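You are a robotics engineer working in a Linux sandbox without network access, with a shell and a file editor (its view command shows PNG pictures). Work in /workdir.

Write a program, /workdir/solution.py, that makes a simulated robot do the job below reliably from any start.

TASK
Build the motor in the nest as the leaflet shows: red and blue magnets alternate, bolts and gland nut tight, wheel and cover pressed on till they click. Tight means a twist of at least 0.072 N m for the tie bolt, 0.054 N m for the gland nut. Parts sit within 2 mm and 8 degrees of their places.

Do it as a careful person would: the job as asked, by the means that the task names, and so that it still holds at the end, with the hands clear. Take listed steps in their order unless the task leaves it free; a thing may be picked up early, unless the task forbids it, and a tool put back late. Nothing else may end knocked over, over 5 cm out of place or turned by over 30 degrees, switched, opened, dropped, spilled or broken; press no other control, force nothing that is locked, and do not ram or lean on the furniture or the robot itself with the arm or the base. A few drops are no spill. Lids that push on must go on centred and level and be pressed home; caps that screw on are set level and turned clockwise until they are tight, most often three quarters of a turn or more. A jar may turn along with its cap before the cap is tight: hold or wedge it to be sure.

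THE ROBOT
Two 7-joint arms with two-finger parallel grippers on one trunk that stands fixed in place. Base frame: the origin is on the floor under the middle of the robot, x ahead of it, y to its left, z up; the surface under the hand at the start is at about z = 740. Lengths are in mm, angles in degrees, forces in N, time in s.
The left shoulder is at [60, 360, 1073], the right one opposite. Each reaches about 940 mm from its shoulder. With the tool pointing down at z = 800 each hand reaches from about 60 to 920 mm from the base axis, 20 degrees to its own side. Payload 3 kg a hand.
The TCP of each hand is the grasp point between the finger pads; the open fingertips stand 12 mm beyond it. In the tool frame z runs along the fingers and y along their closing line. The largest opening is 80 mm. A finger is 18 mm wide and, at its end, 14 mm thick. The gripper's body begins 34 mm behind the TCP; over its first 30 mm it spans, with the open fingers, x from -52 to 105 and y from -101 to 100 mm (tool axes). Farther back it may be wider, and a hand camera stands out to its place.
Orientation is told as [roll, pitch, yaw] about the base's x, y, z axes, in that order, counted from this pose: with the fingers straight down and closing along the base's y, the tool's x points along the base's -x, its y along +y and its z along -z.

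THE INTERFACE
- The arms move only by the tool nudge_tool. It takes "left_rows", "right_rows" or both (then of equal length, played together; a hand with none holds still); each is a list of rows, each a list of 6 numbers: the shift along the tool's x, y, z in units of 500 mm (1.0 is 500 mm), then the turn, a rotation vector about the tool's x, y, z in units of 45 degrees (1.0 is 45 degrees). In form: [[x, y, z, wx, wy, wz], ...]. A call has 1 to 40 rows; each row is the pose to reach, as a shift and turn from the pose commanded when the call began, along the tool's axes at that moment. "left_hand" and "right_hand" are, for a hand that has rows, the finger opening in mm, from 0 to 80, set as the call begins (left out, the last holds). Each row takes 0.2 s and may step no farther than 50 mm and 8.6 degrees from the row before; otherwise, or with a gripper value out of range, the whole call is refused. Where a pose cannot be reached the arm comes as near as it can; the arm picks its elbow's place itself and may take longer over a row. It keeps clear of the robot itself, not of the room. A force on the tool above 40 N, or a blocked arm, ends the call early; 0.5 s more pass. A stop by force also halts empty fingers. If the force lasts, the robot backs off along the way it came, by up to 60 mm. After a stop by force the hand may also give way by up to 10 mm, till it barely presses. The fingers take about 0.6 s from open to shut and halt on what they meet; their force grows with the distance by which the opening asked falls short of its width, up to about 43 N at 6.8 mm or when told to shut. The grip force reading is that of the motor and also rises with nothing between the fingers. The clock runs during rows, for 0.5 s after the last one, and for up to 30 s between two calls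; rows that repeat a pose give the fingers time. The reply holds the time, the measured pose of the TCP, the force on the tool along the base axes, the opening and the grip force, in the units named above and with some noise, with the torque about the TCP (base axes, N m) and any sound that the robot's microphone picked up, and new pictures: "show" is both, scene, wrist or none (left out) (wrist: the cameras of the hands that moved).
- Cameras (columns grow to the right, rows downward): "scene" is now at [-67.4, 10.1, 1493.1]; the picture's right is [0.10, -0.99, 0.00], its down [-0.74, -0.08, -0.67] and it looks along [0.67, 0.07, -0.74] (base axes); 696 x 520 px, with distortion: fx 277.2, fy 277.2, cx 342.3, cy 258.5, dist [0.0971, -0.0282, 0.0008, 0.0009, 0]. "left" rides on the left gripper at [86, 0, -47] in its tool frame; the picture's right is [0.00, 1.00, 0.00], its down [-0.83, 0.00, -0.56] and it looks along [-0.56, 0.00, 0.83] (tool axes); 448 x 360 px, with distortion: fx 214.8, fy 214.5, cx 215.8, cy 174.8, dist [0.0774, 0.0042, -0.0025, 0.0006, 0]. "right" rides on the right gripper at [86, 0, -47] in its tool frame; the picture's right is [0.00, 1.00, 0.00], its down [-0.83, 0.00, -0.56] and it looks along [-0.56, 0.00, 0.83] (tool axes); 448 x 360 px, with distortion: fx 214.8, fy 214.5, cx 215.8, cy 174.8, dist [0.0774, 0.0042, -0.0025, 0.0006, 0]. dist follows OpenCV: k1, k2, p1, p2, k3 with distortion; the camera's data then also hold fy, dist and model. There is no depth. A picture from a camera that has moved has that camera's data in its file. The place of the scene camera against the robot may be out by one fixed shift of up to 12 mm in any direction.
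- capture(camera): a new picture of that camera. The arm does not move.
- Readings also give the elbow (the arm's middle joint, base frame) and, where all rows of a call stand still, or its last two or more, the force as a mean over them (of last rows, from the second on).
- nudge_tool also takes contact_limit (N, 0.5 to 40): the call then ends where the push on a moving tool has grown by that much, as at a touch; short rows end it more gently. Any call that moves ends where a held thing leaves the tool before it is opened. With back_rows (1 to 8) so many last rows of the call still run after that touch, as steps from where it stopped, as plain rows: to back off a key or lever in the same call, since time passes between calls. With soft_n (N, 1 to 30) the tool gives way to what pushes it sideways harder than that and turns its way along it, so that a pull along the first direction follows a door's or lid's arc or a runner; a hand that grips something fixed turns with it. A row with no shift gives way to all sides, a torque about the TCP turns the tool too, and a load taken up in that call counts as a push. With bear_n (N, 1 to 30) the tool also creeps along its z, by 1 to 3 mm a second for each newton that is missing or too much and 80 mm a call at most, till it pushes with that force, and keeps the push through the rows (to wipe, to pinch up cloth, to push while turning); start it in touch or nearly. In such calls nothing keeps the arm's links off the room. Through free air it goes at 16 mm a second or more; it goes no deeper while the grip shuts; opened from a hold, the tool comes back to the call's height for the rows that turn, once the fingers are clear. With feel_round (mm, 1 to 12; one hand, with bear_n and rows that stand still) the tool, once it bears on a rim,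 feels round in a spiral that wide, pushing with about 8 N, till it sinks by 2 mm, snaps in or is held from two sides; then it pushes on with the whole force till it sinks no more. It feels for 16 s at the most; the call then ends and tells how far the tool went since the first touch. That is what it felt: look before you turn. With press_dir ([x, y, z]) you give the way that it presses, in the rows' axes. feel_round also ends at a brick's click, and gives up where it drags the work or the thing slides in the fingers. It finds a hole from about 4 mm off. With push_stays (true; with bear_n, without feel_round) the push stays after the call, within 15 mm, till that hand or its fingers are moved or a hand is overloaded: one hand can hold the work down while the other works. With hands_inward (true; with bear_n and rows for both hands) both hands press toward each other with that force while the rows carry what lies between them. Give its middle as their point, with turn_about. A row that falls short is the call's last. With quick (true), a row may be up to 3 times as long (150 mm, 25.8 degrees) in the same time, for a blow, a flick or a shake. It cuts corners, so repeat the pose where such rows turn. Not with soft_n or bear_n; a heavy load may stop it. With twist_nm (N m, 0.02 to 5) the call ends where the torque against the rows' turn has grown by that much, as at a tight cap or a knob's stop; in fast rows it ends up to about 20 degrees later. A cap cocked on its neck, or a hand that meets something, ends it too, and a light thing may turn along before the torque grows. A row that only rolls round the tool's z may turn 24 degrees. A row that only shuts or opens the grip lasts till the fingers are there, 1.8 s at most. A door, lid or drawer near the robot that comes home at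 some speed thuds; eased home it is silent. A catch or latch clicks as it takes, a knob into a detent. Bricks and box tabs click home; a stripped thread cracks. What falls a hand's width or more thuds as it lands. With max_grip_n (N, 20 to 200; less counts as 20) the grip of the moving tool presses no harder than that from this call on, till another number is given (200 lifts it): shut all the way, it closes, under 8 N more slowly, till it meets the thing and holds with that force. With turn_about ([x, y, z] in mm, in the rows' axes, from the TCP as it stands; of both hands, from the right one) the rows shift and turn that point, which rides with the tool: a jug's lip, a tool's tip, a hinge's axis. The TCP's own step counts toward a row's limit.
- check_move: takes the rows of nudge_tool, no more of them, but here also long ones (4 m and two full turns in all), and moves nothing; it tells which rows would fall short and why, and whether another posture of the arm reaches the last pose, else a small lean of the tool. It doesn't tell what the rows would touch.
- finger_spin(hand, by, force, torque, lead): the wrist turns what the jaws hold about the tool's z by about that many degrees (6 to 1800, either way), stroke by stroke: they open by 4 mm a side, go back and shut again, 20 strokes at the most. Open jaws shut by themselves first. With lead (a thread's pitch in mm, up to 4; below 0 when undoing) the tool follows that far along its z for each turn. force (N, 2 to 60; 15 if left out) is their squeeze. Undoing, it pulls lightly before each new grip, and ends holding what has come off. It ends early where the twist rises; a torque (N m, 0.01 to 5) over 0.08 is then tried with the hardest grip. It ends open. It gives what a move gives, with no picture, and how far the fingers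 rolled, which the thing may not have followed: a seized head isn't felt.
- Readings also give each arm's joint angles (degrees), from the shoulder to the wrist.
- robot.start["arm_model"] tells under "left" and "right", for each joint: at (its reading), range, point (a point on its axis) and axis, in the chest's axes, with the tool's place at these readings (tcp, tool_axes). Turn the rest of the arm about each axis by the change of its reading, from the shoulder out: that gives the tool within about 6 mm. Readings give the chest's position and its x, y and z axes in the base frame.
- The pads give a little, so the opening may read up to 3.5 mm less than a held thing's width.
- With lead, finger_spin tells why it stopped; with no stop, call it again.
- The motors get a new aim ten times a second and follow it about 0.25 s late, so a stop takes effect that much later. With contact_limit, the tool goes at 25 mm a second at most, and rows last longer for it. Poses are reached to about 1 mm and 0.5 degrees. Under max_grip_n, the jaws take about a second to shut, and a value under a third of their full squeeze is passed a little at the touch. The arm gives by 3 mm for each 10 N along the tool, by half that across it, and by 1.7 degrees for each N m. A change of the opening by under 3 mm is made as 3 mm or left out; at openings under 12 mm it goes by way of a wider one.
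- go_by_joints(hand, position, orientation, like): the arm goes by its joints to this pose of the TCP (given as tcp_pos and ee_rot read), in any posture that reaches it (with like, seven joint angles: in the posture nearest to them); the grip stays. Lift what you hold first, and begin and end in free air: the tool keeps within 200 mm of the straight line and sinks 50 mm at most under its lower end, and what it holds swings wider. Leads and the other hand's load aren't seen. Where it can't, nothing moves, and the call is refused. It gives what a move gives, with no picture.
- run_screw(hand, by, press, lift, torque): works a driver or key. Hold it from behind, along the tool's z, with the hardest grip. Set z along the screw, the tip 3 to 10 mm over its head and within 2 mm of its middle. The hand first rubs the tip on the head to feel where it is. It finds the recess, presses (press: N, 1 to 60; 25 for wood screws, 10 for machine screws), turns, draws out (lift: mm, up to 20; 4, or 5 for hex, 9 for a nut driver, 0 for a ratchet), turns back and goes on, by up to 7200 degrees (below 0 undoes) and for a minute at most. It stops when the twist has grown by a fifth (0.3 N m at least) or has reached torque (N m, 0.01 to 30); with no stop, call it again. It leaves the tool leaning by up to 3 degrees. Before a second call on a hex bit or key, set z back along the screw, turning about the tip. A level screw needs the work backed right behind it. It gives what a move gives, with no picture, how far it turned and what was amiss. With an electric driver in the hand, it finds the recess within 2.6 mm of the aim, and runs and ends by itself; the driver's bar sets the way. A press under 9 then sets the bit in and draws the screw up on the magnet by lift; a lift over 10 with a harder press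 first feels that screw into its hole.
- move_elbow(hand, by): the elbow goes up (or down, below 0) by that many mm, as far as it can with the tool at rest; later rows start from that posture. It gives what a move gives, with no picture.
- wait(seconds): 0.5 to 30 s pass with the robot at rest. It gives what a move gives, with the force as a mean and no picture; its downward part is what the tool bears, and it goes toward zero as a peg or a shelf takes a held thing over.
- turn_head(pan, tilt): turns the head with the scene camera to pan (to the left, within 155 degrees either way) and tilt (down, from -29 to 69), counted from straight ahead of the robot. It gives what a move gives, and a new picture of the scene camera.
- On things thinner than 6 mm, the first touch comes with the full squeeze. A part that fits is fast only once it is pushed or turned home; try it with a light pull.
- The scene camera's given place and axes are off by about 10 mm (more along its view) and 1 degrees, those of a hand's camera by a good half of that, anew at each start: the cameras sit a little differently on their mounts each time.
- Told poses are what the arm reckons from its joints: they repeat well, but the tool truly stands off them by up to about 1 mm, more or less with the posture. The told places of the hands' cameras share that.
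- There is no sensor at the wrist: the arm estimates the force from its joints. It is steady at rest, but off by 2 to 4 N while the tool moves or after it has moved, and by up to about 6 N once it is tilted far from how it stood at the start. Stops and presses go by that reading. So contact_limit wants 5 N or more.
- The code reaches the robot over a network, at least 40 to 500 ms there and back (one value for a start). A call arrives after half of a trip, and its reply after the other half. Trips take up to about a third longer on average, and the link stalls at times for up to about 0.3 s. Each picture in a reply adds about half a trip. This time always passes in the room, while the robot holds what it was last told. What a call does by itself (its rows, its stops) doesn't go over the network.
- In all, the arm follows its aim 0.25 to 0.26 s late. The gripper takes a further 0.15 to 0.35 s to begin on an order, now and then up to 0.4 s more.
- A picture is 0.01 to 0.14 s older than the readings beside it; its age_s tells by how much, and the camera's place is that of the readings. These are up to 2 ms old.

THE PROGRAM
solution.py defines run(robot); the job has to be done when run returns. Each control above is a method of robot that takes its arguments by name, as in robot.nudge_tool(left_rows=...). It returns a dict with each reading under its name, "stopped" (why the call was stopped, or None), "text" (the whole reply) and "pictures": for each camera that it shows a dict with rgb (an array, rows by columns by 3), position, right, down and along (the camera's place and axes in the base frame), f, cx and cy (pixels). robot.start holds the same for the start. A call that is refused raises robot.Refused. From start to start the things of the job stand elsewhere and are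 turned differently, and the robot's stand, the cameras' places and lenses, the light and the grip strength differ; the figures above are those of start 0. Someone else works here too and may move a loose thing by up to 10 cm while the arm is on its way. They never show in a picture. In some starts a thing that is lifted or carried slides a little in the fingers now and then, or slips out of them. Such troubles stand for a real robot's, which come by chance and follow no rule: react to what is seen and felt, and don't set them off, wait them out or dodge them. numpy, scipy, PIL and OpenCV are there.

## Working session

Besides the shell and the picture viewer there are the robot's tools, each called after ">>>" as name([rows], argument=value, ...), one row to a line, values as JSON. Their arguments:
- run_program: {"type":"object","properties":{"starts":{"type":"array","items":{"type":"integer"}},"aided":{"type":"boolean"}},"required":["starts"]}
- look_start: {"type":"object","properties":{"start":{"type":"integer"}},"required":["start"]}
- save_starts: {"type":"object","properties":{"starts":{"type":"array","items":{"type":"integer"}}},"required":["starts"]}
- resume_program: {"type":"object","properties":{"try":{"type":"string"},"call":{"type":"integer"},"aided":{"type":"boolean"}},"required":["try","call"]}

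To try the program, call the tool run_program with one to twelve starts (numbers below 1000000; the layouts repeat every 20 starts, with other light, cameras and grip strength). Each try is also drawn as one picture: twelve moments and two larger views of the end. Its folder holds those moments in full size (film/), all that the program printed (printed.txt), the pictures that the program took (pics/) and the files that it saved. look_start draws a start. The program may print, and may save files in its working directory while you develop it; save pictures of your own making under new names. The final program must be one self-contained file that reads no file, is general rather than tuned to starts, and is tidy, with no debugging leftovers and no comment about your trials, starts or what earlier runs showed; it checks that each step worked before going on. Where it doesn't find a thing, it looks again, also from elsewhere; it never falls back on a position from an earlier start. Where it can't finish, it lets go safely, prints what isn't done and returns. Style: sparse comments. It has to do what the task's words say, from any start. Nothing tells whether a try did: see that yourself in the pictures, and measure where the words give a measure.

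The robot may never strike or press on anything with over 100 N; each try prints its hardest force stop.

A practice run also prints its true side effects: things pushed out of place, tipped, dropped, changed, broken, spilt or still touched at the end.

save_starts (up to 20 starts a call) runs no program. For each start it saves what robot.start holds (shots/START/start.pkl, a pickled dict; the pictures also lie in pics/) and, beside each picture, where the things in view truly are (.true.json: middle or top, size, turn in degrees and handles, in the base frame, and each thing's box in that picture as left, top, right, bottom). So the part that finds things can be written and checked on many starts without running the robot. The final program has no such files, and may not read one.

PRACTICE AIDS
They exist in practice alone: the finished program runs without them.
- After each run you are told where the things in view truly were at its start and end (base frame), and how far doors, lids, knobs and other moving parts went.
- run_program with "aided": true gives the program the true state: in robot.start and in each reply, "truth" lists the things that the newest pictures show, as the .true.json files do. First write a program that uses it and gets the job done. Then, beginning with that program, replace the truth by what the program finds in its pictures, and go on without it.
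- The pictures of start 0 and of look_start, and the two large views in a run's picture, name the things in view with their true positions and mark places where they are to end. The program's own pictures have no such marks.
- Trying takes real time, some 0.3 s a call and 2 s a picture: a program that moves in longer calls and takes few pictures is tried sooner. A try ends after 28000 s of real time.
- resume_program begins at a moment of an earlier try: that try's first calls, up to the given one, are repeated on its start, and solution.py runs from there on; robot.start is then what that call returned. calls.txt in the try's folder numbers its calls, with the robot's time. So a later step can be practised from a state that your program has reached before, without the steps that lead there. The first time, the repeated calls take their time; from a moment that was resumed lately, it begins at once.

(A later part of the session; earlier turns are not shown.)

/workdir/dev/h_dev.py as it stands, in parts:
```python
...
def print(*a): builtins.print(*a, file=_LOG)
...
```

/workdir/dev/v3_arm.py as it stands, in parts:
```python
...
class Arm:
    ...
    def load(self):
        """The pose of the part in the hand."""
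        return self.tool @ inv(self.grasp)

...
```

```bash
cd /workdir/dev; cat v5_sight.py v6_hands.py v7_job.py
```

```text
# ---------------------------------------------------------------- seeing

class Sight(Bench):
    def find_nest(self):
        """A first place for the nest, from the pale fixtures on the green mat in the scene camera's picture."""
        g = lattice(450, 6.0)
        tops = np.max([np.where(s.outline.outside(g) < -3, s.z1, 0) for shape in FIXTURES for s in shape.slabs], 0)
        gap = np.min([s.outline.outside(g) for shape in FIXTURES for s in shape.slabs], 0)
        pale, green = (g + tops[:, None] * UP)[tops > 0][::4], g[(gap > 8) & (gap < 30) & (g[:, 0] < 60)][::8]
        shifts = lattice(260, 5.0) + (640, 50, TABLE)
        for pan, tilt in ((0, 48), (12, 42), (-12, 54)):
            view = View(self.robot.turn_head(pan=pan, tilt=tilt)["pictures"]["scene"])
            red = view.tint[..., 0] - np.median(sample(view.tint[..., 0], view.project(shifts[None, ::7])))
            red, found = np.clip(red / 0.25, 0, 1), []
            for yaw in range(-12, 13, 3):
                on, off = (sample(red, view.project(shifts[:, None] + apply(pose(yaw=yaw), p))).mean(1) for p in (pale, green))
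                found.append(((on - off).max(), *shifts[(on - off).argmax()], yaw))
            score, *place = max(found)
            if score > 0.45:
                return pose(*place)
        raise Trouble("the nest is not in sight")

    def on_bench(self, points):
        x, y, _ = np.moveaxis(apply(inv(self.nest), points), -1, 0)
        return (x > -335) & (x < 470) & (np.abs(y) < 640)

    def strangers(self, view):
        """For each pixel: 1 where something unknown shows, -1 on the bare mat or a bare fixture, 0 where it is not told."""
        fixtures = [(shape, self.nest) for shape in FIXTURES]
        known = view.outline(self.things()[len(FIXTURES):] + view.blockers + [(PROPS, self.nest)], 2)
        known |= view.outline([(NEST_PLATE, self.nest)], 2) & ~view.outline([(Shape(NEST.slabs[1]), self.nest)], -2)
        near, within = view.outline(fixtures, 3), view.outline(fixtures, -2) & ~known
        uv = np.mgrid[:view.size[1]:4, :view.size[0]:4][::-1].transpose(1, 2, 0) + 1.5
        known |= ~np.kron(self.on_bench(view.on_level(uv, TABLE)).reshape(uv.shape[:2]), np.ones((4, 4), bool))
        bare = ~known & ~near
        mat = np.median(view.tint[bare], 0) if bare.sum() > 3000 else np.array([-0.25, -0.2])
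        pale = np.median(view.tint[within], 0) - mat if within.sum() > 300 else np.array([0.3, -0.07])
        off = view.tint - mat
        off -= (near * np.clip(off @ pale / (pale @ pale), 0, 1.1))[..., None] * pale
        return np.where(known, 0, np.where(np.linalg.norm(off, axis=2) > 0.135, 1, -1)).astype(np.int8)

    def lumps(self, views, centre, span, step, heights):
        """Clouds of points, largest first, at which the views agree that something unknown stands."""
        points = lattice(span, step, heights) + (*centre[:2], TABLE)
        masks = [cv2.dilate(self.strangers(view).astype(np.float32), np.ones((2, 2))) for view in views]

        def votes(q):
            return np.array([sample(mask, uv[:, None]).ravel() * view.within(uv) for mask, view, uv in
                             ((m, v, v.project(q)) for m, v in zip(masks, views))])

        kept = np.concatenate([(votes(q) > 0.4).sum(0) >= 2 for q in np.array_split(points, len(points) // 30000 + 1)])
        kept &= self.on_bench(points)
        things = self.things() + [(KEEP_OFF, self.nest)]
        for shape, T in things:
            kept[kept] = shape.distance(apply(inv(T), points[kept])) > 1
        clouds = []
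        if kept.any():
            q = points[kept]
            vote = np.hstack([votes(part) for part in np.array_split(q, len(q) // 30000 + 1)])
            for row, view in zip(vote, views):
                row[row != 0] *= unhidden(q[row != 0], view.camera[:3, 3], things)
            yes, no = (vote > 0.4).sum(0), (vote < -0.6).sum(0)
            kept[kept] = yes >= 2 + 3 * no
            side = int(np.sqrt(len(points) / len(heights)))
            labels, count = ndimage.label(kept.reshape(side, side, -1), np.ones((3, 3, 3)))
            clouds = [points[labels.ravel() == i + 1] for i in range(count)]
        return sorted(clouds, key=len, reverse=True)

    def overview(self, arm, height=300):
        """Pictures of this arm's half of the bench."""
        self.send_home(self.other(arm))
        views = []
        for x, y, turn in ((-130, 120, 0), (-130, 400, 0), (90, 420, 0), (110, 130, 0), (0, 330, -90), (0, 250, 90)):
            T = pose(*apply(self.nest, (x, arm.sign * y, height)), turn * arm.sign) @ DOWN
            views.append(self.look(arm, arm.drawn_in(T, 12), 80))
        return views

    def calibrate(self, arm):
        """Finds how the hand's camera sits, and the nest as this arm sees it, from a round of views."""
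        self.send_home(self.other(arm))
        views = []
        for turn, height, ahead, tip in ((0, 230, -60, 0), (0, 160, -15, 0), (95, 160, -15, 0), (-80, 160, -15, 0),
                                         (-80, 175, -15, 20), (-80, 175, -15, -18), (-170, 160, -15, 0), (-170, 215, 20, 0)):
            centre = pose(*self.nest[:2, 3], TABLE + 40, arm.bearing(self.nest) + arm.sign * turn)
            views.append(self.look(arm, arm.drawn_in(centre @ pose(pitch=tip) @ pose(ahead, 0, height - 40) @ DOWN), 80))
            if len(views) == 1 and arm is self.arms[0]:
                self.nest = scan(views, NEST, [self.nest], lattice(66, 2.0), blur=1.6)[0][1]
        marks = np.array([(0, 0, 40), (40, 40, 40), (-40, 40, 40), (0, -40, 40)])
        seen = [view.project(apply(scan([view], NEST, [self.nest], lattice(26, 2.0), blur=1.6)[0][1], marks)) for view in views]
        sigma = np.array([6, 6, 6, 0.8, 0.8, 0.8, 20, 20, 0.7, 3])

        def place(x, view):
            return inv(view.told @ twist(x[:6])) @ self.nest @ pose(*x[6:])

        def misfit(x):
            return np.concatenate([(v.pixels(apply(place(x, v), marks)) - uv).ravel() / 2 for v, uv in zip(views, seen)]
                                  + [x / sigma])

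        first = least_squares(misfit, np.zeros(10), loss="cauchy").x
        fit = refine(views, NEST, place, np.zeros(10), sigma / 4, (), (7, 5, 4, 3, 2, 1.5, 1.5), first, 0.15)
        if fit.score < 0.4:
            raise Trouble(f"the {arm.side} camera could not be checked against the nest")
        arm.fix, found = twist(fit.x[:6]), self.nest @ pose(*fit.x[6:])
        if arm is self.arms[0]:
            self.nest = shifted(found, z=TABLE - found[2, 3])
        change = self.nest[:3, 3] - found[:3, 3]
        arm.shift, arm.bias = arm.shift + change, arm.bias - change
        return fit

    def face(self, part):
        """The point of the part to aim the camera at."""
        points = apply(part.pose, part.shape.points)
        return np.r_[part.middle[:2], max(part.middle[2], points[:, 2].max() - 20)]

    def confirm(self, part, views, span):
        """Corrects the part's pose from the views; false if they do not show it within the span."""
        others = self.around(part.middle, part)
        turns = (-6, -3, 0, 3, 6) if part.period and span > 3 else (0,)
        T = scan(views, part.shape, [part.pose @ pose(yaw=a) for a in turns], lattice(span, 1.0), others)[0][1]
        fit = settle(views, part.shape, T, (1.5, 1.5, 0.5, 0.6, 0.6, 3), others, windows=(3, 2, 1.5, 1.5))
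        if fit.score > 0.3:
            part.pose = fit.pose
        return fit.score > 0.3

    def check_grasp(self, arm, view):
        """Corrects the grasp for what the part has moved in the fingers."""
        def place(x, _):
            return inv(view.camera) @ view.tool @ twist(x) @ inv(arm.grasp)

        fit = refine([view], arm.part.shape, place, np.zeros(6), (0.25, 0.3, 1.0, 0.7, 1.2, 0.5), windows=(3, 2, 1.5, 1.5), slack=0.15)
        arm.grasp = arm.grasp @ inv(twist(fit.x))
        return fit


# ---------------------------------------------------------------- taking things

@functools.lru_cache(None)
def grasps(part):
    """All tool poses, in the part's frame, at which only the pads touch it; their holds; which suit for placing."""
    found = []
    for hold, pitch in itertools.product(part.holds, range(-180, 180, 10)):
        near = HAND_SKIN[np.linalg.norm(HAND_SKIN, axis=1) < 125]
        pads = fingers(round(hold.width + 2.5)).skin(4)
        corner = np.clip(6.5 * np.sin(np.radians(2 * pitch)), -5, 5) * (part.shape.height < 25)
        for jaw in hold.jaws or range(0, 360, 15):
            G = pose(z=hold.z, yaw=jaw) @ pose(pitch=pitch) @ DOWN @ pose(corner, 0, -hold.short)
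            if hold.jaws or not jaw:
                free = part.shape.distance(apply(G, pads)).min() > 0.2 and part.shape.distance(apply(G, near)).min() > 3
            if free:
                found.append((G, hold, hold.placing and abs(pitch) <= (0 if part.shape is DRIVER else 40)))
    return tuple(np.array(column) for column in zip(*found))


class Plan:
    def __init__(self, cost, arm, part_pose, grasp, hold, placing, opening):
        self.cost, self.arm, self.pose, self.grasp, self.hold = cost, arm, part_pose, grasp, hold
        self.placing, self.opening = placing, opening


class Hands(Sight):
    def guises(self, part):
        """The poses in which the part looks as it does now."""
        P = part.pose
        if not part.period and 6 < tilt_of(P) < 174:
            P = P @ pose(yaw=np.degrees(np.arctan2(P[2, 1], P[2, 0])))
        return [P, P @ pose(z=part.shape.height, roll=180)] if part.flips else [P]

    def crowding(self, arm, poses, *without):
        """A cost for poses that bring the hand's body near to things."""
        body = arm.body(poses)
        return (np.where(self.rise(body, 4, 2.5, *without) > 0, np.inf, 0)
                + 4.0 * (self.rise(body, 8, 5, *without) > 0) + 3.0 * (self.rise(body, 15, 12, *without) > 0))

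    def picks(self, part, arms):
        """The ways to take the part from where it lies, best first."""
        G, holds, placing = grasps(part)
        plans = []
        for P, hold in itertools.product(self.guises(part), part.holds):
            T = P @ G
            chosen = np.flatnonzero((holds == hold) & (lean(T) < 43) & (np.abs(T[:, 2, 1]) < 0.45))
            if not len(chosen):
                continue
            T = T[chosen]
            pads = [fingers(round(gap)).skin(5) for gap in (hold.width, hold.girth + 6, hold.girth + 13)]
            tips = [self.rise(spread(T, p), 0.6, 0.6, part) for p in pads]
            back = np.maximum(0, np.maximum(tips[0], tips[1])) / np.cos(np.radians(lean(T)))
            T[:, :3, 3] -= back[:, None] * T[:, :3, 2]
            roomy = tips[2] < back + 0.1
            base = 0.9 * lean(T) + 2.0 * back + 3.0 * ~roomy + 40 * np.abs(T[:, 2, 1]) + 6.0 * (hold is not part.holds[0])
            base[hold.short + back > 11.6] = np.inf
            for arm in arms:
                cost = base + arm.strain(T)
                ok = np.flatnonzero(np.isfinite(cost))
                if len(ok):
                    cost[ok] += self.crowding(arm, T[ok], part)
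                plans += [Plan(cost[i], arm, P, inv(P) @ T[i], hold, placing[chosen[i]], hold.girth + (13 if roomy[i] else 6))
                          for i in ok if np.isfinite(cost[i])]
        return sorted(plans, key=lambda plan: plan.cost)

    def goal(self, part):
        """Where the part belongs, judged from the part that it goes onto."""
        T = self.nest @ part.seat
        if part.onto:
            base = self.parts[part.onto]
            seat = self.nest @ base.seat
            turn = yaw_of(inv(seat) @ base.pose)
            B = base.pose @ pose(yaw=-turn + (wrap(turn, base.period) if base.period else 0))
            T = shifted(B, z=seat[2, 3] - B[2, 3]) @ inv(base.seat) @ part.seat
        return T

    def drop(self, part, poses, hold):
        """How far over its seat the part has to be let go to keep the fingertips off the motor."""
        return np.maximum(0, np.max([self.rise(spread(poses, fingers(round(gap)).skin(5)), 0.2, 0.7, part)
                                     for gap in (hold.width + 1, hold.girth + 6)], 0))

    def placement(self, arm, part, grasp, hold, start):
        """The cost of the best way to put the part in with this grasp, and its goal."""
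        goals = np.array([self.goal(part) @ pose(yaw=a) for a in range(0, 360, part.period or 15)])
        T = goals @ grasp
        cost = arm.strain(T) + 0.01 * np.abs(arm.swing(T) - arm.swing(start))
        cost[arm.stretch(pose(z=part.entry + 10) @ T) > STRETCH] = np.inf
        ok = np.flatnonzero(np.isfinite(cost))
        if len(ok):
            drop = self.drop(part, T[ok], hold)
            T[ok, 2, 3] += drop
            cost[ok] += np.where(drop > part.loose, np.inf, 0.7 * drop) + self.crowding(arm, T[ok], part)
        return cost.min(), goals[cost.argmin()]

    def direct_plan(self, part, picks):
        """The best of the picks from which the part can go straight into the motor."""
        best, least, cheapest = None, np.inf, np.inf
        for plan in [p for p in picks if p.placing][:150]:
            if plan.cost + cheapest > least + 3:
                break
            cost = 0.0 if part.shape is DRIVER else self.placement(plan.arm, part, plan.grasp, plan.hold,
                                                                   plan.pose @ plan.grasp)[0]
            cheapest = min(cheapest, cost)
            if plan.cost + cost < least:
                best, least = plan, plan.cost + cost
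        return best

    def take(self, part, plan, views):
        """Looks once more from just above, then grips the part."""
        arm, T = plan.arm, plan.pose @ plan.grasp
        wide = min(80, plan.opening + 16)
        clear = self.rise(spread([T], fingers(round(plan.opening)).skin(5)), 10, 9)[0]
        view = self.look(arm, arm.drawn_in(shifted(T, z=max(clear, 12)), 0), wide)
        part.pose = plan.pose
        if not self.confirm(part, [*views, view], 3):
            raise Trouble(f"the {part.name} is not where it was")
        T = part.pose @ plan.grasp
        way = unit(UP - T[2, 1] * T[:3, 1])
        arm.move(shifted(T, *way * (arm.target[2, 3] - T[2, 3])), gap=plan.opening, rest=3)
        arm.move(T, contact_limit=10, rest=2)
        if np.linalg.norm(arm.tool[:3, 3] - T[:3, 3]) > 2.5:
            raise Trouble(f"the fingers were stopped short of the {part.name}")
        self.close_on(arm, part, plan.grasp @ twist(untwist(inv(T) @ arm.tool) * (1, 0, 1, 0, 1, 0)), plan.hold)

    def close_on(self, arm, part, grasp, hold):
        arm.grip(0, rest=4)
        if not hold.width - 4 < arm.gap < hold.girth + 2.5 or arm.gap < 1:
            arm.grip(hold.girth + 8)
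            raise Trouble(f"the {part.name} was not gripped well")
        arm.part, arm.grasp, arm.hold, part.pose = part, grasp, hold, None

    def let_go(self, arm, at=None):
        part, arm.part = arm.part, None
        part.pose = arm.load if at is None else at
        arm.grip(arm.hold.girth + 7, rest=4)

    def set_aside(self, arm):
        """Sets the held part down, the way up that it is, on a free place that either hand can get at."""
        part, now = arm.part, arm.load
        level = twist(np.r_[0, 0, 0, 0 if now[2, 2] > 0 else 180, 0, 0])
        level[2, 3] = -apply(level, part.shape.points)[:, 2].min()
        spots = lattice(420, 20) + (530, self.nest[1, 3], TABLE)
        spots = spots[(spots[:, 0] > 380) & (spots[:, 0] < 720)]
        rings = [spots[:, None] + Disc(r).p @ np.eye(2, 3) + UP * z for r, z in ((0, 6), (part.shape.radius + 22, 6), (75, 44), (115, 55))]
        spots = spots[self.rise(np.concatenate(rings, 1), 14, 2) <= 0]
        way = np.linalg.norm(spots - now[:3, 3], axis=1) + np.linalg.norm(spots - self.nest[:3, 3], axis=1)
        places = np.array([pose(*spot, yaw) @ level for spot in spots[np.argsort(way)[:25]] for yaw in range(0, 360, 30)])
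        T = places @ arm.grasp
        cost = (np.repeat(np.sort(way)[:25], 12) / 40 + arm.strain(T) + self.crowding(arm, T)
                + 0.02 * np.abs(arm.swing(T) - arm.swing(arm.tool)))
        if not np.isfinite(cost.min()):
            raise Trouble(f"there is no room to set the {part.name} down")
        T = T[cost.argmin()]
        self.travel(arm, shifted(T, z=8), rest=1)
        arm.move(shifted(T, z=-1), contact_limit=7, rest=2)
        self.let_go(arm, places[cost.argmin()])

    def fetch(self, part):
        """Takes the part so that it can be put in; returns the arm that holds it."""
        picks = self.picks(part, self.arms)
        plan = self.direct_plan(part, picks)
        if plan is None or lean(plan.pose @ plan.grasp) > 5:
            self.set_aside(self.pick(part, picks[0]))
            plan = self.direct_plan(part, self.picks(part, self.arms))
        return self.pick(part, plan)

    def pick(self, part, plan):
        arm = plan.arm
        self.send_home(self.other(arm))
        views = [self.look(arm, self.viewpoint(arm, self.face(part), self.sideways(arm, plan.pose @ plan.grasp), 115, 22, part), 80)]
        if not self.confirm(part, views, 7):
            raise Trouble(f"the {part.name} is not where it was")
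        self.take(part, plan, views)
        return arm


# ---------------------------------------------------------------- the job

def spiral(k, step):
    return step * np.sqrt(k) * np.array([np.cos(2.4 * k), np.sin(2.4 * k)])


class Job(Hands):
    def lower(self, arm, T, entry):
        """Goes down to T, the part meeting the motor that far over it; returns how far above T the hand was stopped."""
        for _ in range(3):
            before = arm.force[2]
            stopped = arm.move(T, contact_limit=7, rest=2)
            height = arm.tool[2, 3] - T[2, 3]
            if not stopped or height < 1 or arm.force[2] - before > 3 or entry - 5 < height < entry + 1:
                break
        return height

    def insert(self, arm):
        part = arm.part
        cost, goal = self.placement(arm, part, arm.grasp, arm.hold, arm.tool)
        view = self.look(arm, shifted(goal, z=part.entry + 4) @ arm.grasp)
        for attempt in range(3):
            self.check_grasp(arm, view)
            if part.shape is BOLT:
                hole = settle([view], BOLT_HOLE, goal, (0.8, 0.8, 0.03, 0.03, 0.03, 0.03), [(BOLT, arm.load)], windows=(2.5, 2, 1.5))
                print('   hole', round(hole.score, 2), hole.x)
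                goal = hole.pose if hole.score > 0.5 else goal
            T = shifted(goal, *spiral(attempt, 1.0)) @ arm.grasp
            drop = self.drop(part, [T], arm.hold)[0]
            arm.move(shifted(T, z=part.entry + 2), step=12, rest=2)
            height = drop + self.lower(arm, shifted(T, z=drop), part.entry - drop)
            if height > max(drop + 1.2, part.loose):
                arm.play([arm.target], rest=3, bear_n=8, feel_round=3)
                height = arm.load[2, 3] - goal[2, 3]
                print('   felt', round(height, 1), fmt(inv(self.nest) @ arm.load), arm.force)
            if height < max(drop + 1.2, part.loose):
                return goal
            arm.move(shifted(arm.target, z=max(4, part.entry + 4 - height)), step=6, rest=2, show=True)
            view = arm.view()
        raise Trouble(f"the {part.name} does not go in")

    def inspect(self, arm, part):
        goal = part.pose
        point = self.face(part) + UP * 6
        first = self.viewpoint(arm, point, heading(arm.tool), 110, 30, *self.parts.values())
        views = [self.look(arm, first, 80),
                 self.look(arm, self.viewpoint(arm, point, self.sideways(arm, first), 110, 30, *self.parts.values()))]
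        if part.onto:
            base = self.parts[part.onto]
            fit = settle(views, base.shape, base.pose, (0.4, 0.4, 0.3, 0.5, 0.5, 2), self.around(point, base), windows=(3, 2, 1.5, 1.5))
            base.pose = fit.pose
        fit = settle(views, part.shape, goal, (0.7, 0.7, 2, 1.5, 1.5, 3), self.around(point, part))
        part.pose, part.fitted = fit.pose if part.name in ("rotor", "shield") else goal, True
        return fit

    def fit(self, part):
        arm = self.fetch(part)
        self.let_go(arm, self.insert(arm))
        self.inspect(arm, part)

    def tighten(self, arm, bolt):
        head = apply(bolt.pose, (0, 0, 70))
        for attempt in range(7):
            tip = head + np.r_[spiral(attempt, 1.6), 6]
            poses = [arm.leaned(pose(*tip, yaw) @ arm.grasp, tip) for yaw in range(0, 360, 15)]
            T = min(poses, key=lambda T: arm.strain(T) + 0.01 * abs(arm.swing(T) - arm.swing(arm.tool)))
            self.look(arm, T)
            reply = arm.call("run_screw", by=3600, press=10, lift=4)
            print('   screw', fmt(inv(self.nest) @ arm.load), arm.gap, reply["stopped"])
            if arm.clicked:
                return
```

```bash
cd /workdir/dev; cat h_dev.py h_log.py mk.py x1.py x2.py x3.py dv.py lg.py
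```

```text
# ================= dev harness
import pickle, time, os, traceback, builtins, warnings
np.set_printoptions(precision=2, suppress=True, linewidth=190)
_LOG = open('log.txt', 'w', buffering=1)
def print(*a): builtins.print(*a, file=_LOG)
say = builtins.print
TRUE_NAME = {"flange": "flange", "rotor": "rotor", "stator": "stator", "shield": "shield", "wheel": "wheel", "cover": "cover", "gland nut": "nut", "hall board": "board", "balance ring": "ring", "washer": "washer"}
def tn(name): return TRUE_NAME.get(name) or [w for w in ('bearing', 'magnet', 'bolt', 'driver') if w in name][0]
class Spy:
    def __init__(s, robot, n0=0):
        s._r = robot; s.start = robot.start; s.n = n0; s.truth = {}; s.latest = []; s.note(robot.start); s.Refused = robot.Refused; s.t = 0; s.hard = ''
    def note(s, o):
        if o.get('truth'):
            s.latest = o['truth']
            for t in o['truth']: s.truth[t['name']] = t
    def __getattr__(s, name):
        f = getattr(s._r, name)
        def g(**k):
            o = f(**k); s.n += 1; s.note(o); s.t = o.get('t', s.t)
            known = ("stops so far", 'left_', 'right_', 't:', 'chest', 'head', 'left joints', 'right joints', 'truth')
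            extra = [l for l in o['text'].split('\n') if not l.startswith(known) and l != s.hard]
            for l in extra:
                if l.startswith('hardest press'): s.hard = l
            if extra and name not in ('capture',):
                t = ' | '.join(extra)
                for a, b in (("; the commanded pose now lies on the row's line, as far along as the tool got", ''), ('the force on the tool changed by as much as was asked', 'touch'), ('; the commanded pose is now the measured one', ''), ('stopped in row', 'row'), (' hand)', ')')): t = t.replace(a, b)
                print(f'   [{s.n} {name.replace("nudge_tool", "")}]', t[:300])
            return o
        return g
def fmt(T): return f"({T[0,3]:.1f},{T[1,3]:.1f},{T[2,3]:.1f} y{yaw_of(T if T[2,2]>-.5 else T@DOWN):.1f} t{tilt_of(T):.1f})"
SKIP = ('robot', 'arms', 'parts')
def snapshot(job, tag):
    d = dict(parts={k: {a: getattr(p, a) for a in ('pose', 'fitted', 'seat', 'last_seen')} for k, p in job.parts.items()},
             job={k: v for k, v in job.__dict__.items() if k not in SKIP},
             arms=[{k: (v.name if k == 'part' and v else v.__dict__ if k == 'hold' and v else v) for k, v in a.__dict__.items() if k not in ('robot', 'reply')} for a in job.arms])
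    pickle.dump(d, open(f'state_{job.robot.n}.pkl', 'wb')); print(f'## state {job.robot.n} t={job.robot.t:.0f} {tag}')
def restore(job, d):
    for k, v in d['parts'].items(): job.parts[k].__dict__.update(v)
    job.__dict__.update(d['job'])
    for a, s in zip(job.arms, d['arms']):
        a.__dict__.update(s)
        if a.part: a.part = job.parts[a.part]
        if isinstance(a.hold, dict): h = Hold(1, 1); h.__dict__.update(a.hold); a.hold = h
        a.reply = {}
def truths(job, name, near, within=60):
    return [t for t in job.robot.latest if t['name'].endswith(tn(name)) and np.linalg.norm(np.array(t['centre'][:2]) - near[:2]) < within]
def tt(job, name, near, within=45, rel=None):
    rel = job.nest[:3, 3] if rel is None else rel
    ts = sorted(truths(job, name, near, within), key=lambda t: np.linalg.norm(np.array(t['centre']) - near))[:1]
    return ' '.join(f"TRUE{np.round(np.array(t['centre']) - rel).astype(int).tolist()} z{t['foot_top_z'][0]-740:.0f}..{t['foot_top_z'][1]-740:.0f} y{t['yaw']:.0f} t{t['tilt']}" for t in ts)
def after(cls, name):
    def deco(hook):
        f = getattr(cls, name)
        def g(self, *a, **k):
            r = f(self, *a, **k); hook(self, r, *a, **k); return r
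        setattr(cls, name, g)
    return deco
JOB = [None]
@after(Arm, 'view')
def _(arm, v):
    job = JOB[0]
    pickle.dump(dict(f=v.f, c=v.c, dist=v.dist, told=v.told, camera=v.camera, tool=v.tool, gap=arm.gap, side=arm.side, truth=job.robot.latest, nest=job.nest, part=arm.part and arm.part.name, grasp=arm.grasp,
                     other=(job.other(arm).tool, job.other(arm).gap), png=cv2.imencode('.png', v.rgb)[1], poses={k: p.pose for k, p in job.parts.items()}), open(f'view_{job.robot.n:04d}.pkl', 'wb'))
    v.n = job.robot.n
_settle = settle
def settle(views, shape, T, *a, **k):
    fit = _settle(views, shape, T, *a, **k); LAST[:] = [fit]; return fit
LAST = []
@after(Sight, 'calibrate')
def _(job, f, arm): print('calibrated', arm.side, f.x, round(f.score, 2), 'bias', arm.bias)
@after(Sight, 'confirm')
def _(job, ok, part, views, span): print(f'   confirm v{views[-1].n}', ok, round(LAST[0].score, 2), LAST[0].x, fmt(LAST[0].pose), tt(job, part.name, apply(LAST[0].pose, part.shape.middle), rel=np.array([0, 0, 740])))
@after(Sight, 'check_grasp')
def _(job, f, arm, view): print(f'   in hand v{view.n}', round(f.score, 2), f.x, 'load', fmt(inv(job.nest) @ arm.load), tt(job, arm.part.name, apply(arm.load, arm.part.shape.middle)), 'j3', arm.joints[2])
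@after(Hands, 'close_on')
def _(job, r, arm, part, grasp, hold): print('   gripped', arm.side, fmt(grasp), 'lean', round(lean(arm.tool)), 'gap', arm.gap, 'j', arm.joints)
@after(Job, 'lower')
def _(job, h, arm, T, entry=0): print(f'   lowered to {h:.1f}', fmt(inv(job.nest) @ arm.load), 'force', arm.force)
@after(Job, 'inspect')
def _(job, f, arm, part): print('   inspect', round(f.score, 2), f.x, tt(job, part.name, part.middle), '| base', part.onto and fmt(inv(job.nest) @ job.parts[part.onto].pose))
import sys,os,glob,pickle,base64
src=''.join(open(f).read() for f in sorted(glob.glob('v[0-9]_*.py')))
if sys.argv[1]!='final':
    src+=open('h_dev.py').read()+open('h_log.py').read()
    if len(sys.argv)>3:
        d=glob.glob(f'../runs/{sys.argv[2]}*')[0]
        src+=f"\nimport base64\nN0={sys.argv[3]}\nSTATE=pickle.loads(base64.b64decode({base64.b64encode(open(f'{d}/state_{sys.argv[3]}.pkl','rb').read())!r}))\n"
    else: src+="\nN0=0\nSTATE=None\n"
    src+=open(sys.argv[1]).read()
open('../solution.py','w').write(src)
compile(src,'s','exec')
START16 = {"flange":(412,68,-48),"stator":(430,-134,210),"shield":(508,291,-47),"rotor":(725,112,91),"wheel":(610,-397,0),"cover":(451,-458,0),"gland nut":(323,-277,0)}
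def setup(robot):
    robot=Spy(robot,N0); job=JOB[0]=Job(robot)
    if STATE: restore(job,STATE); return job
    job.nest=pose(570,-50,740)
    for arm in job.arms: job.calibrate(arm)
    for k,p in job.parts.items():
        p.pose = job.nest@p.home if p.home is not None else pose(*START16[k][:2],740,START16[k][2])
    for i,s in zip((1,2,3,4),(1,3,0,2)): job.parts[f'magnet {i}'].seat=pose(*SLOTS[s],59,90*(s+1))
    snapshot(job,'calibrated')
    return job
def run(robot):
  try:
    job=setup(robot)
    for k in ('bolt 1','bolt 3','hall board'):
        print('==',k); job.fit(job.parts[k]); snapshot(job,k)
    for k in ('wheel','cover'):
        print('==',k); part=job.parts[k]; arm=job.fetch(part); part.loose=4; goal=job.insert(arm)
        for f in (15,28):
            arm.play([arm.target],rest=8,bear_n=f); print('   pressed',f,fmt(inv(job.nest)@arm.load),arm.force,arm.clicked)
            if arm.clicked: break
        job.let_go(arm,goal); job.inspect(arm,part); snapshot(job,k)
    k='gland nut'; print('==',k); part=job.parts[k]; part.loose=8; arm=job.fetch(part); goal=job.insert(arm)
    arm.part=None
    for i in range(2):
        r=arm.call('finger_spin',by=1200,force=15,torque=.07,lead=1.5); print('   spun',fmt(inv(job.nest)@arm.load),arm.force,arm.gap,r['stopped'])
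    part.pose=goal; job.inspect(arm,part); job.send_home(arm)
  except Exception as e: traceback.print_exc(file=_LOG); say('ERR',e)
START16 = {"flange":(412,68,-48),"stator":(430,-134,210),"shield":(508,291,-47),"rotor":(725,112,91),"wheel":(610,-397,0),"cover":(451,-458,0),"gland nut":(323,-277,0)}
def setup(robot):
    robot=Spy(robot,N0); job=JOB[0]=Job(robot)
    if STATE: restore(job,STATE); return job
    job.nest=pose(570,-50,740)
    for arm in job.arms: job.calibrate(arm)
    for k,p in job.parts.items():
        p.pose = job.nest@p.home if p.home is not None else pose(*START16[k][:2],740,START16[k][2])
    for i,s in zip((1,2,3,4),(1,3,0,2)): job.parts[f'magnet {i}'].seat=pose(*SLOTS[s],59,90*(s+1))
    snapshot(job,'calibrated')
    return job
def run(robot):
  try:
    job=setup(robot); arm=job.arms[1]; job.send_home(job.arms[0])
    T=pose(590,-30,960,20)@DOWN
    def raw(steps,tag,rest=2,**k):
        out=[]
        for s in steps:
            rows=[list(np.r_[np.array(s)@(pose(yaw=20)@DOWN)[:3,:3]/500,0,0,0])]*(1+rest)
            arm.read(job.robot.nudge_tool(right_rows=[[float(x) for x in r] for r in rows],**k)); arm.aim=shifted(arm.aim,*s)
            e=untwist(arm.told@inv(arm.aim)); out.append('%.1f,%.1f,%.1f|%.1f,%.1f'%(*(arm.told[:3,3]-arm.aim[:3,3]),*e[3:5]))
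        print(tag,'  '.join(out))
    job.travel(arm,T,rest=1); print('start',arm.told[:3,3]-arm.aim[:3,3])
    raw([(0,0,0)]*3,'rest')
    raw([(0,0,-2)]*6,'down2')
    raw([(0,0,-2)]*6,'down2 limit',contact_limit=8)
    raw([(0,0,12)]*2,'up12')
    raw([(0,0,-3)]*6,'down3 rest5',rest=5)
    raw([(0,0,0)]*3,'rest')
    raw([(.6,0,0)]*4+[(0,-.6,0)]*4,'side.6')
    raw([(.3,0,0)]*4+[(0,-.3,0)]*4,'side.3')
    raw([(0,0,5),(0,0,-5)]*3,'updown5')
    raw([(0,0,-1)]*8,'down1')
  except Exception as e: traceback.print_exc(file=_LOG); say('ERR',e)
import pickle,os,glob,time
from PIL import Image, ImageDraw
HERE=os.path.dirname(os.path.abspath(__file__))
for f in sorted(f for f in os.listdir(HERE) if f[0]=='v' and f[1].isdigit() and f.endswith('.py')):
    exec(compile(open(os.path.join(HERE,f)).read(),f,'exec'))
np.set_printoptions(precision=2,suppress=True,linewidth=170)
def fmt(T): return f"({T[0,3]:.1f},{T[1,3]:.1f},{T[2,3]:.1f} y{yaw_of(T if T[2,2]>-.5 else T@DOWN):.1f} t{tilt_of(T):.1f})"
def rdir(run): return glob.glob(f'/workdir/runs/{run}*')[0]
def load(run,n):
    d=pickle.load(open(f'{rdir(run)}/view_{n:04d}.pkl','rb'))
    rgb=d['rgb'] if 'rgb' in d else cv2.imdecode(d['png'],1)
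    t=d['told']
    v=View(dict(rgb=rgb,f=d['f'][0],fy=d['f'][1],cx=d['c'][0],cy=d['c'][1],dist=d['dist'],right=t[:3,0],down=t[:3,1],along=t[:3,2],position=t[:3,3]))
    v.camera=d['camera']; v.tool=d['tool']; v.blockers=[(fingers(round(d['gap']),1.0),v.tool)]; v.d=d; v.n=n
    return v
def numbers(run): return sorted(int(f[-8:-4]) for f in glob.glob(f'{rdir(run)}/view_*.pkl'))
class Fake:
    Refused=Exception
    def __init__(s,n=16): s.start=pickle.load(open(f'/workdir/shots/{n}/start.pkl','rb'))
def job_at(v,layout=16):
    job=Job(Fake(layout)); job.nest=v.d['nest']
    for k,T in v.d['poses'].items(): job.parts[k].pose=T
    return job
def overlay(view,items,others=(),scale=4,half=None,lab='',gain=1.2,size=None,dots=True):
    pts=[visible_edges(view,sh,inv(view.camera)@T,others)[3] for sh,T in items]
    uv=np.vstack(pts+[view.project(apply(items[0][1],items[0][0].middle)[None])]); c=(uv.min(0)+uv.max(0))/2
    if half is None: half=int((uv.max(0)-uv.min(0)).max()/2+10)
    if size: scale=size/(2*half)
    u0,v0=np.round(c-half).astype(int)
    im=Image.fromarray(np.clip(view.image*gain,0,255).astype('uint8')).crop((u0,v0,u0+2*half,v0+2*half)).resize((int(2*half*scale),)*2,Image.BICUBIC)
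    d=ImageDraw.Draw(im)
    for p,col in zip(pts if dots else [],[(255,0,255),(0,255,255),(255,255,0),(255,0,0)]*3):
        for u,v in (p-(u0,v0)+.5)*scale: d.rectangle([u-.5,v-.5,u+.5,v+.5],fill=col)
    im=im.rotate(180); ImageDraw.Draw(im).text((3,3),lab,fill=(255,255,0)); return im
def whole(v,lab='',gain=1.1,scale=1):
    im=Image.fromarray(np.clip(v.image*gain,0,255).astype('uint8')).rotate(180); im=im.resize((int(im.size[0]*scale),int(im.size[1]*scale))); ImageDraw.Draw(im).text((3,3),lab or str(getattr(v,'n','')),fill=(255,255,0)); return im
def grid(ims,cols,out='/tmp/a.png'):
    w=max(i.size[0] for i in ims);h=max(i.size[1] for i in ims); W=Image.new('RGB',(w*min(cols,len(ims)),h*((len(ims)+cols-1)//cols)))
    for i,m in enumerate(ims): W.paste(m,((i%cols)*w,i//cols*h))
    W.save(out)
def dims(views,shape,T,others=(),window=2):
    A={}
    for v in views:
        Q=inv(v.camera)@T; P,N,ids,uv,n=visible_edges(v,shape,Q,others)
        r,w=nearest_edges(v,uv,n,window)
        a=((v.pixels(apply(Q,P+.01*N))-uv)*n).sum(1)/.01; b=((v.pixels(apply(Q,P+[0,0,.01]))-uv)*n).sum(1)/.01
        for i in set(ids):
            k=ids==i; A.setdefault(i,[]).append(np.c_[a[k],b[k],r[k],w[k],np.hypot(P[k,0],P[k,1]),P[k,2]])
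    for i in sorted(A):
        M=np.vstack(A[i]); s=np.zeros(2)
        for _ in range(8):
            w=M[:,3]/(1+((M[:,2]-M[:,:2]@s)/.6)**2)**2; s=np.linalg.solve(M[:,:2].T@(M[:,:2]*w[:,None])+np.eye(2)*.5,M[:,:2].T@(w*M[:,2]))
        print(f'   curve {i} r~{M[:,4].mean():.1f} z~{M[:,5].mean():.1f} n={len(M)} dr={s[0]:+.2f} dz={s[1]:+.2f} w={M[:,3].mean():.2f} fit={w.mean():.2f}')
import sys,re
out=[];cur=[]
for l in open(sys.argv[1]):
    if l.startswith('## state'): continue
    if l.startswith('=='): out.append(cur);cur=[]
    cur.append(l.rstrip())
out.append(cur)
for c in out[1:]:
    t='\n'.join(c)
    if re.search(sys.argv[2],t):
        for l in c:
            if re.search(r'sealed bearing \[0. 0.\] \[44',l): continue
            l=re.sub(r'stopped in row \d+ \((left|right) hand\): ','',l).replace('; the commanded pose is now the measured one','').replace('nudge_tool','').replace('tool went since the first touch','went')
            l=re.sub(r' +',' ',l); l=re.sub(r'force \[[^]]*\]','',l)
            print(l[:150])
```

```bash
cd /workdir/dev; ls ../runs/024_start200 | head -60; cat ../runs/024_start200/log.txt; cat t9.py; python3 -c "
import pickle
L=pickle.load(open('layouts.pkl','rb')); N=pickle.load(open('nests.pkl','rb'))
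print(type(L), type(N))
for k in range(20): print(k, N[k], L[k])
"
```

```text
calls.txt
film
film.png
log.txt
pics
printed.txt
solution.py
state_44.pkl
state_63.pkl
truth.pkl
view_0006.pkl
view_0007.pkl
view_0008.pkl
view_0010.pkl
view_0011.pkl
view_0012.pkl
view_0014.pkl
view_0015.pkl
view_0018.pkl
view_0019.pkl
view_0020.pkl
view_0021.pkl
view_0022.pkl
view_0024.pkl
view_0027.pkl
view_0028.pkl
view_0029.pkl
view_0031.pkl
view_0033.pkl
view_0034.pkl
view_0035.pkl
view_0036.pkl
view_0038.pkl
view_0039.pkl
view_0040.pkl
view_0041.pkl
view_0042.pkl
view_0044.pkl
view_0046.pkl
view_0047.pkl
view_0048.pkl
view_0049.pkl
view_0050.pkl
view_0051.pkl
view_0054.pkl
view_0055.pkl
view_0056.pkl
view_0057.pkl
view_0058.pkl
view_0059.pkl
view_0060.pkl
view_0061.pkl
view_0062.pkl
view_0063.pkl
nest (590.0,160.0,740.0 y0.0 t0.0)
   [13 move_elbow] left hand out of reach, approached as far as the arm can: row 1
calibrated left [ 1.27 -3.93 -9.65  0.49  0.45 -0.27 -4.72  6.18  0.04 -0.3 ] 0.84 bias [-0.13 -0.25 -0.03]
nest (619.3,150.2,740.0 y-0.3 t0.0)
   [16 move_elbow] left hand out of reach, approached as far as the arm can: row 1
   [32 move_elbow] right hand out of reach, approached as far as the arm can: row 1
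calibrated right [ 0.87  1.28  1.86  0.1  -0.05 -0.35 -0.   -1.01 -0.13  0.15] 0.89 bias [ 0.28 -0.68  1.15]
nest (619.3,150.2,740.0 y-0.3 t0.0)
## state 44 t=143 overview
lump 1341 [733. 637. 768.] [72. 76. 69.]
lump 1032 [781. 538. 756.] [84. 68. 53.]
lump 802 [594. 245. 755.] [68. 80. 53.]
lump 534 [484. -76. 754.] [48. 52. 37.]
lump 518 [886. 412. 765.] [148.  32.  69.]
lump 364 [790.  51. 759.] [ 40. 116.  69.]
lump 111 [ 638. -241.  749.] [24. 24. 23.]
lump 103 [645. -93. 750.] [20. 24. 23.]
lump 90 [476.  78. 805.] [32. 32. 32.]
lump 20 [993. 400. 754.] [40. 12. 23.]
lump 13 [979. 410. 792.] [20. 16. 16.]
lump 11 [950. 423. 812.] [12. 12.  0.]
close [483.52 -75.58 755.  ] 46 47
close [ 637.66 -240.92  755.  ] 48 49
close [644.57 -93.12 755.  ] 50 51
close [732.74 637.33 755.  ] 54 55
close [781.27 538.19 755.  ] 56 57
close [593.97 245.45 755.  ] 58 59
close [886.22 412.19 755.  ] 60 61
close [789.97  51.39 755.  ] 62 63
## state 63 t=222 end
exec(open('dv.py').read())
job=Job(Fake()); arm=job.arms[1]
print(arm.limits)
for z in (755,800,900):
  for d in (260,280,300,330,360,400):
    out=[]
    for l in (0,10,20,30):
        T=pose(60+d,-360,z)@pose(pitch=-l)@DOWN; j=arm.posture(T); out.append(f'{arm.stretch(T):.0f} '+('None' if j is None else str(np.round(j[1:6]).astype(int))))
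    print(z,d,' | '.join(out))
<class 'dict'> <class 'dict'>
0 [620. 150. 740.] {'flange': (596.0, 248.0, 740.0, -81.0), 'stator': (731.0, 636.0, 740.0, -71.0), 'shield': (785.0, 540.0, 740.0, 77.0), 'rotor': (476.0, 78.0, 740.0, -7.0), 'wheel': (639.0, -244.0, 740.0, 12.0), 'cover': (484.0, -76.0, 740.0, 174.0), 'nut': (645.0, -94.0, 740.0, 22.0)}
1 [670. 100. 740.] {'flange': (503.0, -61.0, 740.0, -89.0), 'stator': (666.0, 546.0, 740.0, 24.0), 'shield': (635.0, 359.0, 740.0, 159.0), 'rotor': (659.0, 242.0, 740.0, -158.0), 'wheel': (729.0, -145.0, 740.0, 53.0), 'cover': (690.0, 11.0, 740.0, 152.0), 'nut': (877.0, -92.0, 740.0, -155.0)}
2 [720. -50. 740.] {'flange': (860.0, -36.0, 740.0, 23.0), 'stator': (614.0, 393.0, 740.0, 19.0), 'shield': (443.0, 85.0, 740.0, -21.0), 'rotor': (755.0, 418.0, 740.0, 124.0), 'wheel': (744.0, -477.0, 740.0, -51.0), 'cover': (525.0, -221.0, 740.0, -104.0), 'nut': (719.0, -137.0, 740.0, -149.0)}
3 [620.   0. 740.] {'flange': (745.0, 54.0, 740.0, -174.0), 'stator': (770.0, 483.0, 740.0, 69.0), 'shield': (493.0, 400.0, 740.0, 144.0), 'rotor': (565.0, 24.0, 746.0, -96.0), 'wheel': (533.0, -333.0, 740.0, -178.0), 'cover': (601.0, -430.0, 740.0, 59.0), 'nut': (764.0, -216.0, 740.0, 130.0)}
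4 [720. -50. 740.] {'flange': (514.0, 90.0, 740.0, -45.0), 'stator': (621.0, -22.0, 740.0, -8.0), 'shield': (905.0, 293.0, 740.0, 80.0), 'rotor': (582.0, 313.0, 740.0, -66.0), 'wheel': (577.0, -216.0, 740.0, 26.0), 'cover': (660.0, 86.0, 740.0, -139.0), 'nut': (542.0, -299.0, 740.0, -127.0)}
5 [670.   0. 740.] {'flange': (793.0, 25.0, 740.0, -1.0), 'stator': (638.0, 310.0, 740.0, 174.0), 'shield': (871.0, 302.0, 740.0, 138.0), 'rotor': (692.0, 395.0, 740.0, -175.0), 'wheel': (713.0, -464.0, 740.0, 110.0), 'cover': (565.0, -422.0, 740.0, 36.0), 'nut': (695.0, -117.0, 740.0, 45.0)}
6 [570.  50. 740.] {'flange': (732.0, 419.0, 740.0, -8.0), 'stator': (521.0, 296.0, 740.0, 133.0), 'shield': (365.0, 402.0, 740.0, -51.0), 'rotor': (814.0, 367.0, 740.0, -44.0), 'wheel': (616.0, -260.0, 740.0, -139.0), 'cover': (474.0, 99.0, 740.0, 154.0), 'nut': (607.0, -35.0, 740.0, 107.0)}
7 [570.   0. 740.] {'flange': (728.0, 173.0, 740.0, -111.0), 'stator': (447.0, -13.0, 740.0, -12.0), 'shield': (718.0, 383.0, 740.0, 88.0), 'rotor': (682.0, 14.0, 740.0, 161.0), 'wheel': (596.0, -277.0, 740.0, -127.0), 'cover': (596.0, -172.0, 740.0, 158.0), 'nut': (456.0, -273.0, 740.0, 120.0)}
8 [670.  50. 740.] {'flange': (571.0, 22.0, 740.0, 102.0), 'stator': (483.0, 374.0, 740.0, 86.0), 'shield': (633.0, 241.0, 740.0, -130.0), 'rotor': (847.0, 305.0, 740.0, -102.0), 'wheel': (510.0, -168.0, 740.0, -175.0), 'cover': (502.0, 117.0, 740.0, -36.0), 'nut': (647.0, 133.0, 740.0, -112.0)}
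9 [620. 100. 740.] {'flange': (432.0, 396.0, 740.0, 0.0), 'stator': (493.0, 283.0, 740.0, 150.0), 'shield': (595.0, 463.0, 740.0, -99.0), 'rotor': (455.0, 85.0, 740.0, -26.0), 'wheel': (514.0, 12.0, 740.0, -153.0), 'cover': (813.0, -208.0, 740.0, 0.0), 'nut': (533.0, 160.0, 740.0, -125.0)}
10 [670. 100. 740.] {'flange': (641.0, 559.0, 740.0, 171.0), 'stator': (880.0, 458.0, 740.0, 60.0), 'shield': (852.0, 562.0, 740.0, -166.0), 'rotor': (830.0, 76.0, 740.0, -34.0), 'wheel': (825.0, -136.0, 740.0, 84.0), 'cover': (661.0, -358.0, 740.0, -36.0), 'nut': (651.0, 223.0, 740.0, 133.0)}
11 [670. 150. 740.] {'flange': (570.0, 337.0, 740.0, -144.0), 'stator': (521.0, 110.0, 740.0, -104.0), 'shield': (447.0, 473.0, 740.0, 45.0), 'rotor': (819.0, 342.0, 740.0, 142.0), 'wheel': (833.0, 76.0, 740.0, 116.0), 'cover': (573.0, 216.0, 740.0, -72.0), 'nut': (821.0, 159.0, 740.0, 159.0)}
12 [620. 100. 740.] {'flange': (606.0, 318.0, 740.0, -53.0), 'stator': (489.0, 80.0, 740.0, 163.0), 'shield': (494.0, 512.0, 740.0, 138.0), 'rotor': (522.0, 272.0, 740.0, 104.0), 'wheel': (627.0, -278.0, 740.0, 126.0), 'cover': (481.0, 176.0, 740.0, 120.0), 'nut': (718.0, 121.0, 740.0, 77.0)}
13 [620. 100. 740.] {'flange': (522.0, 256.0, 740.0, 145.0), 'stator': (797.0, 451.0, 740.0, -37.0), 'shield': (582.0, 368.0, 740.0, -123.0), 'rotor': (477.0, 159.0, 740.0, -33.0), 'wheel': (656.0, -152.0, 740.0, 26.0), 'cover': (443.0, -60.0, 740.0, -141.0), 'nut': (626.0, 195.0, 740.0, -34.0)}
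14 [620.   0. 740.] {'flange': (508.0, 1.0, 740.0, -64.0), 'stator': (778.0, 342.0, 740.0, 19.0), 'shield': (410.0, -9.0, 740.0, 140.0), 'rotor': (432.0, 333.0, 740.0, 156.0), 'wheel': (503.0, -91.0, 740.0, 55.0), 'cover': (614.0, 121.0, 740.0, 108.0), 'nut': (765.0, -39.0, 740.0, 40.0)}
15 [620.   0. 740.] {'flange': (640.0, -159.0, 740.0, 136.0), 'stator': (775.0, 341.0, 740.0, 104.0), 'shield': (627.0, 240.0, 740.0, -179.0), 'rotor': (623.0, 463.0, 740.0, -156.0), 'wheel': (378.0, -287.0, 740.0, 149.0), 'cover': (806.0, -199.0, 740.0, -78.0), 'nut': (783.0, -8.0, 740.0, -159.0)}
16 [570. -50. 740.] {'flange': (412, 68, 740, -48), 'stator': (430, -134, 740, 120), 'shield': (508, 291, 740, -47), 'rotor': (725, 112, 740, 91), 'wheel': (610, -397, 740, 0), 'cover': (451, -458, 740, 0), 'nut': (323, -277, 740, 0)}
17 [620. 150. 740.] {'flange': (599.0, 475.0, 740.0, 33.0), 'stator': (578.0, 301.0, 740.0, -71.0), 'shield': (519.0, 179.0, 740.0, 71.0), 'rotor': (765.0, 254.0, 740.0, -22.0), 'wheel': (506.0, -92.0, 740.0, -117.0), 'cover': (397.0, 131.0, 740.0, -63.0), 'nut': (765.0, 178.0, 740.0, 31.0)}
18 [570. 100. 740.] {'flange': (567.0, 583.0, 740.0, -62.0), 'stator': (472.0, 69.0, 740.0, 175.0), 'shield': (748.0, 504.0, 740.0, -163.0), 'rotor': (666.0, 193.0, 743.0, 47.0), 'wheel': (469.0, -200.0, 740.0, 46.0), 'cover': (391.0, -22.0, 740.0, 167.0), 'nut': (448.0, -264.0, 740.0, 105.0)}
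19 [620.   0. 740.] {'flange': (848.0, 358.0, 740.0, 18.0), 'stator': (444.0, -18.0, 740.0, 124.0), 'shield': (767.0, 180.0, 740.0, -5.0), 'rotor': (726.0, 14.0, 740.0, 109.0), 'wheel': (467.0, -399.0, 740.0, -97.0), 'cover': (535.0, 104.0, 740.0, 98.0), 'nut': (410.0, -115.0, 740.0, 22.0)}
```

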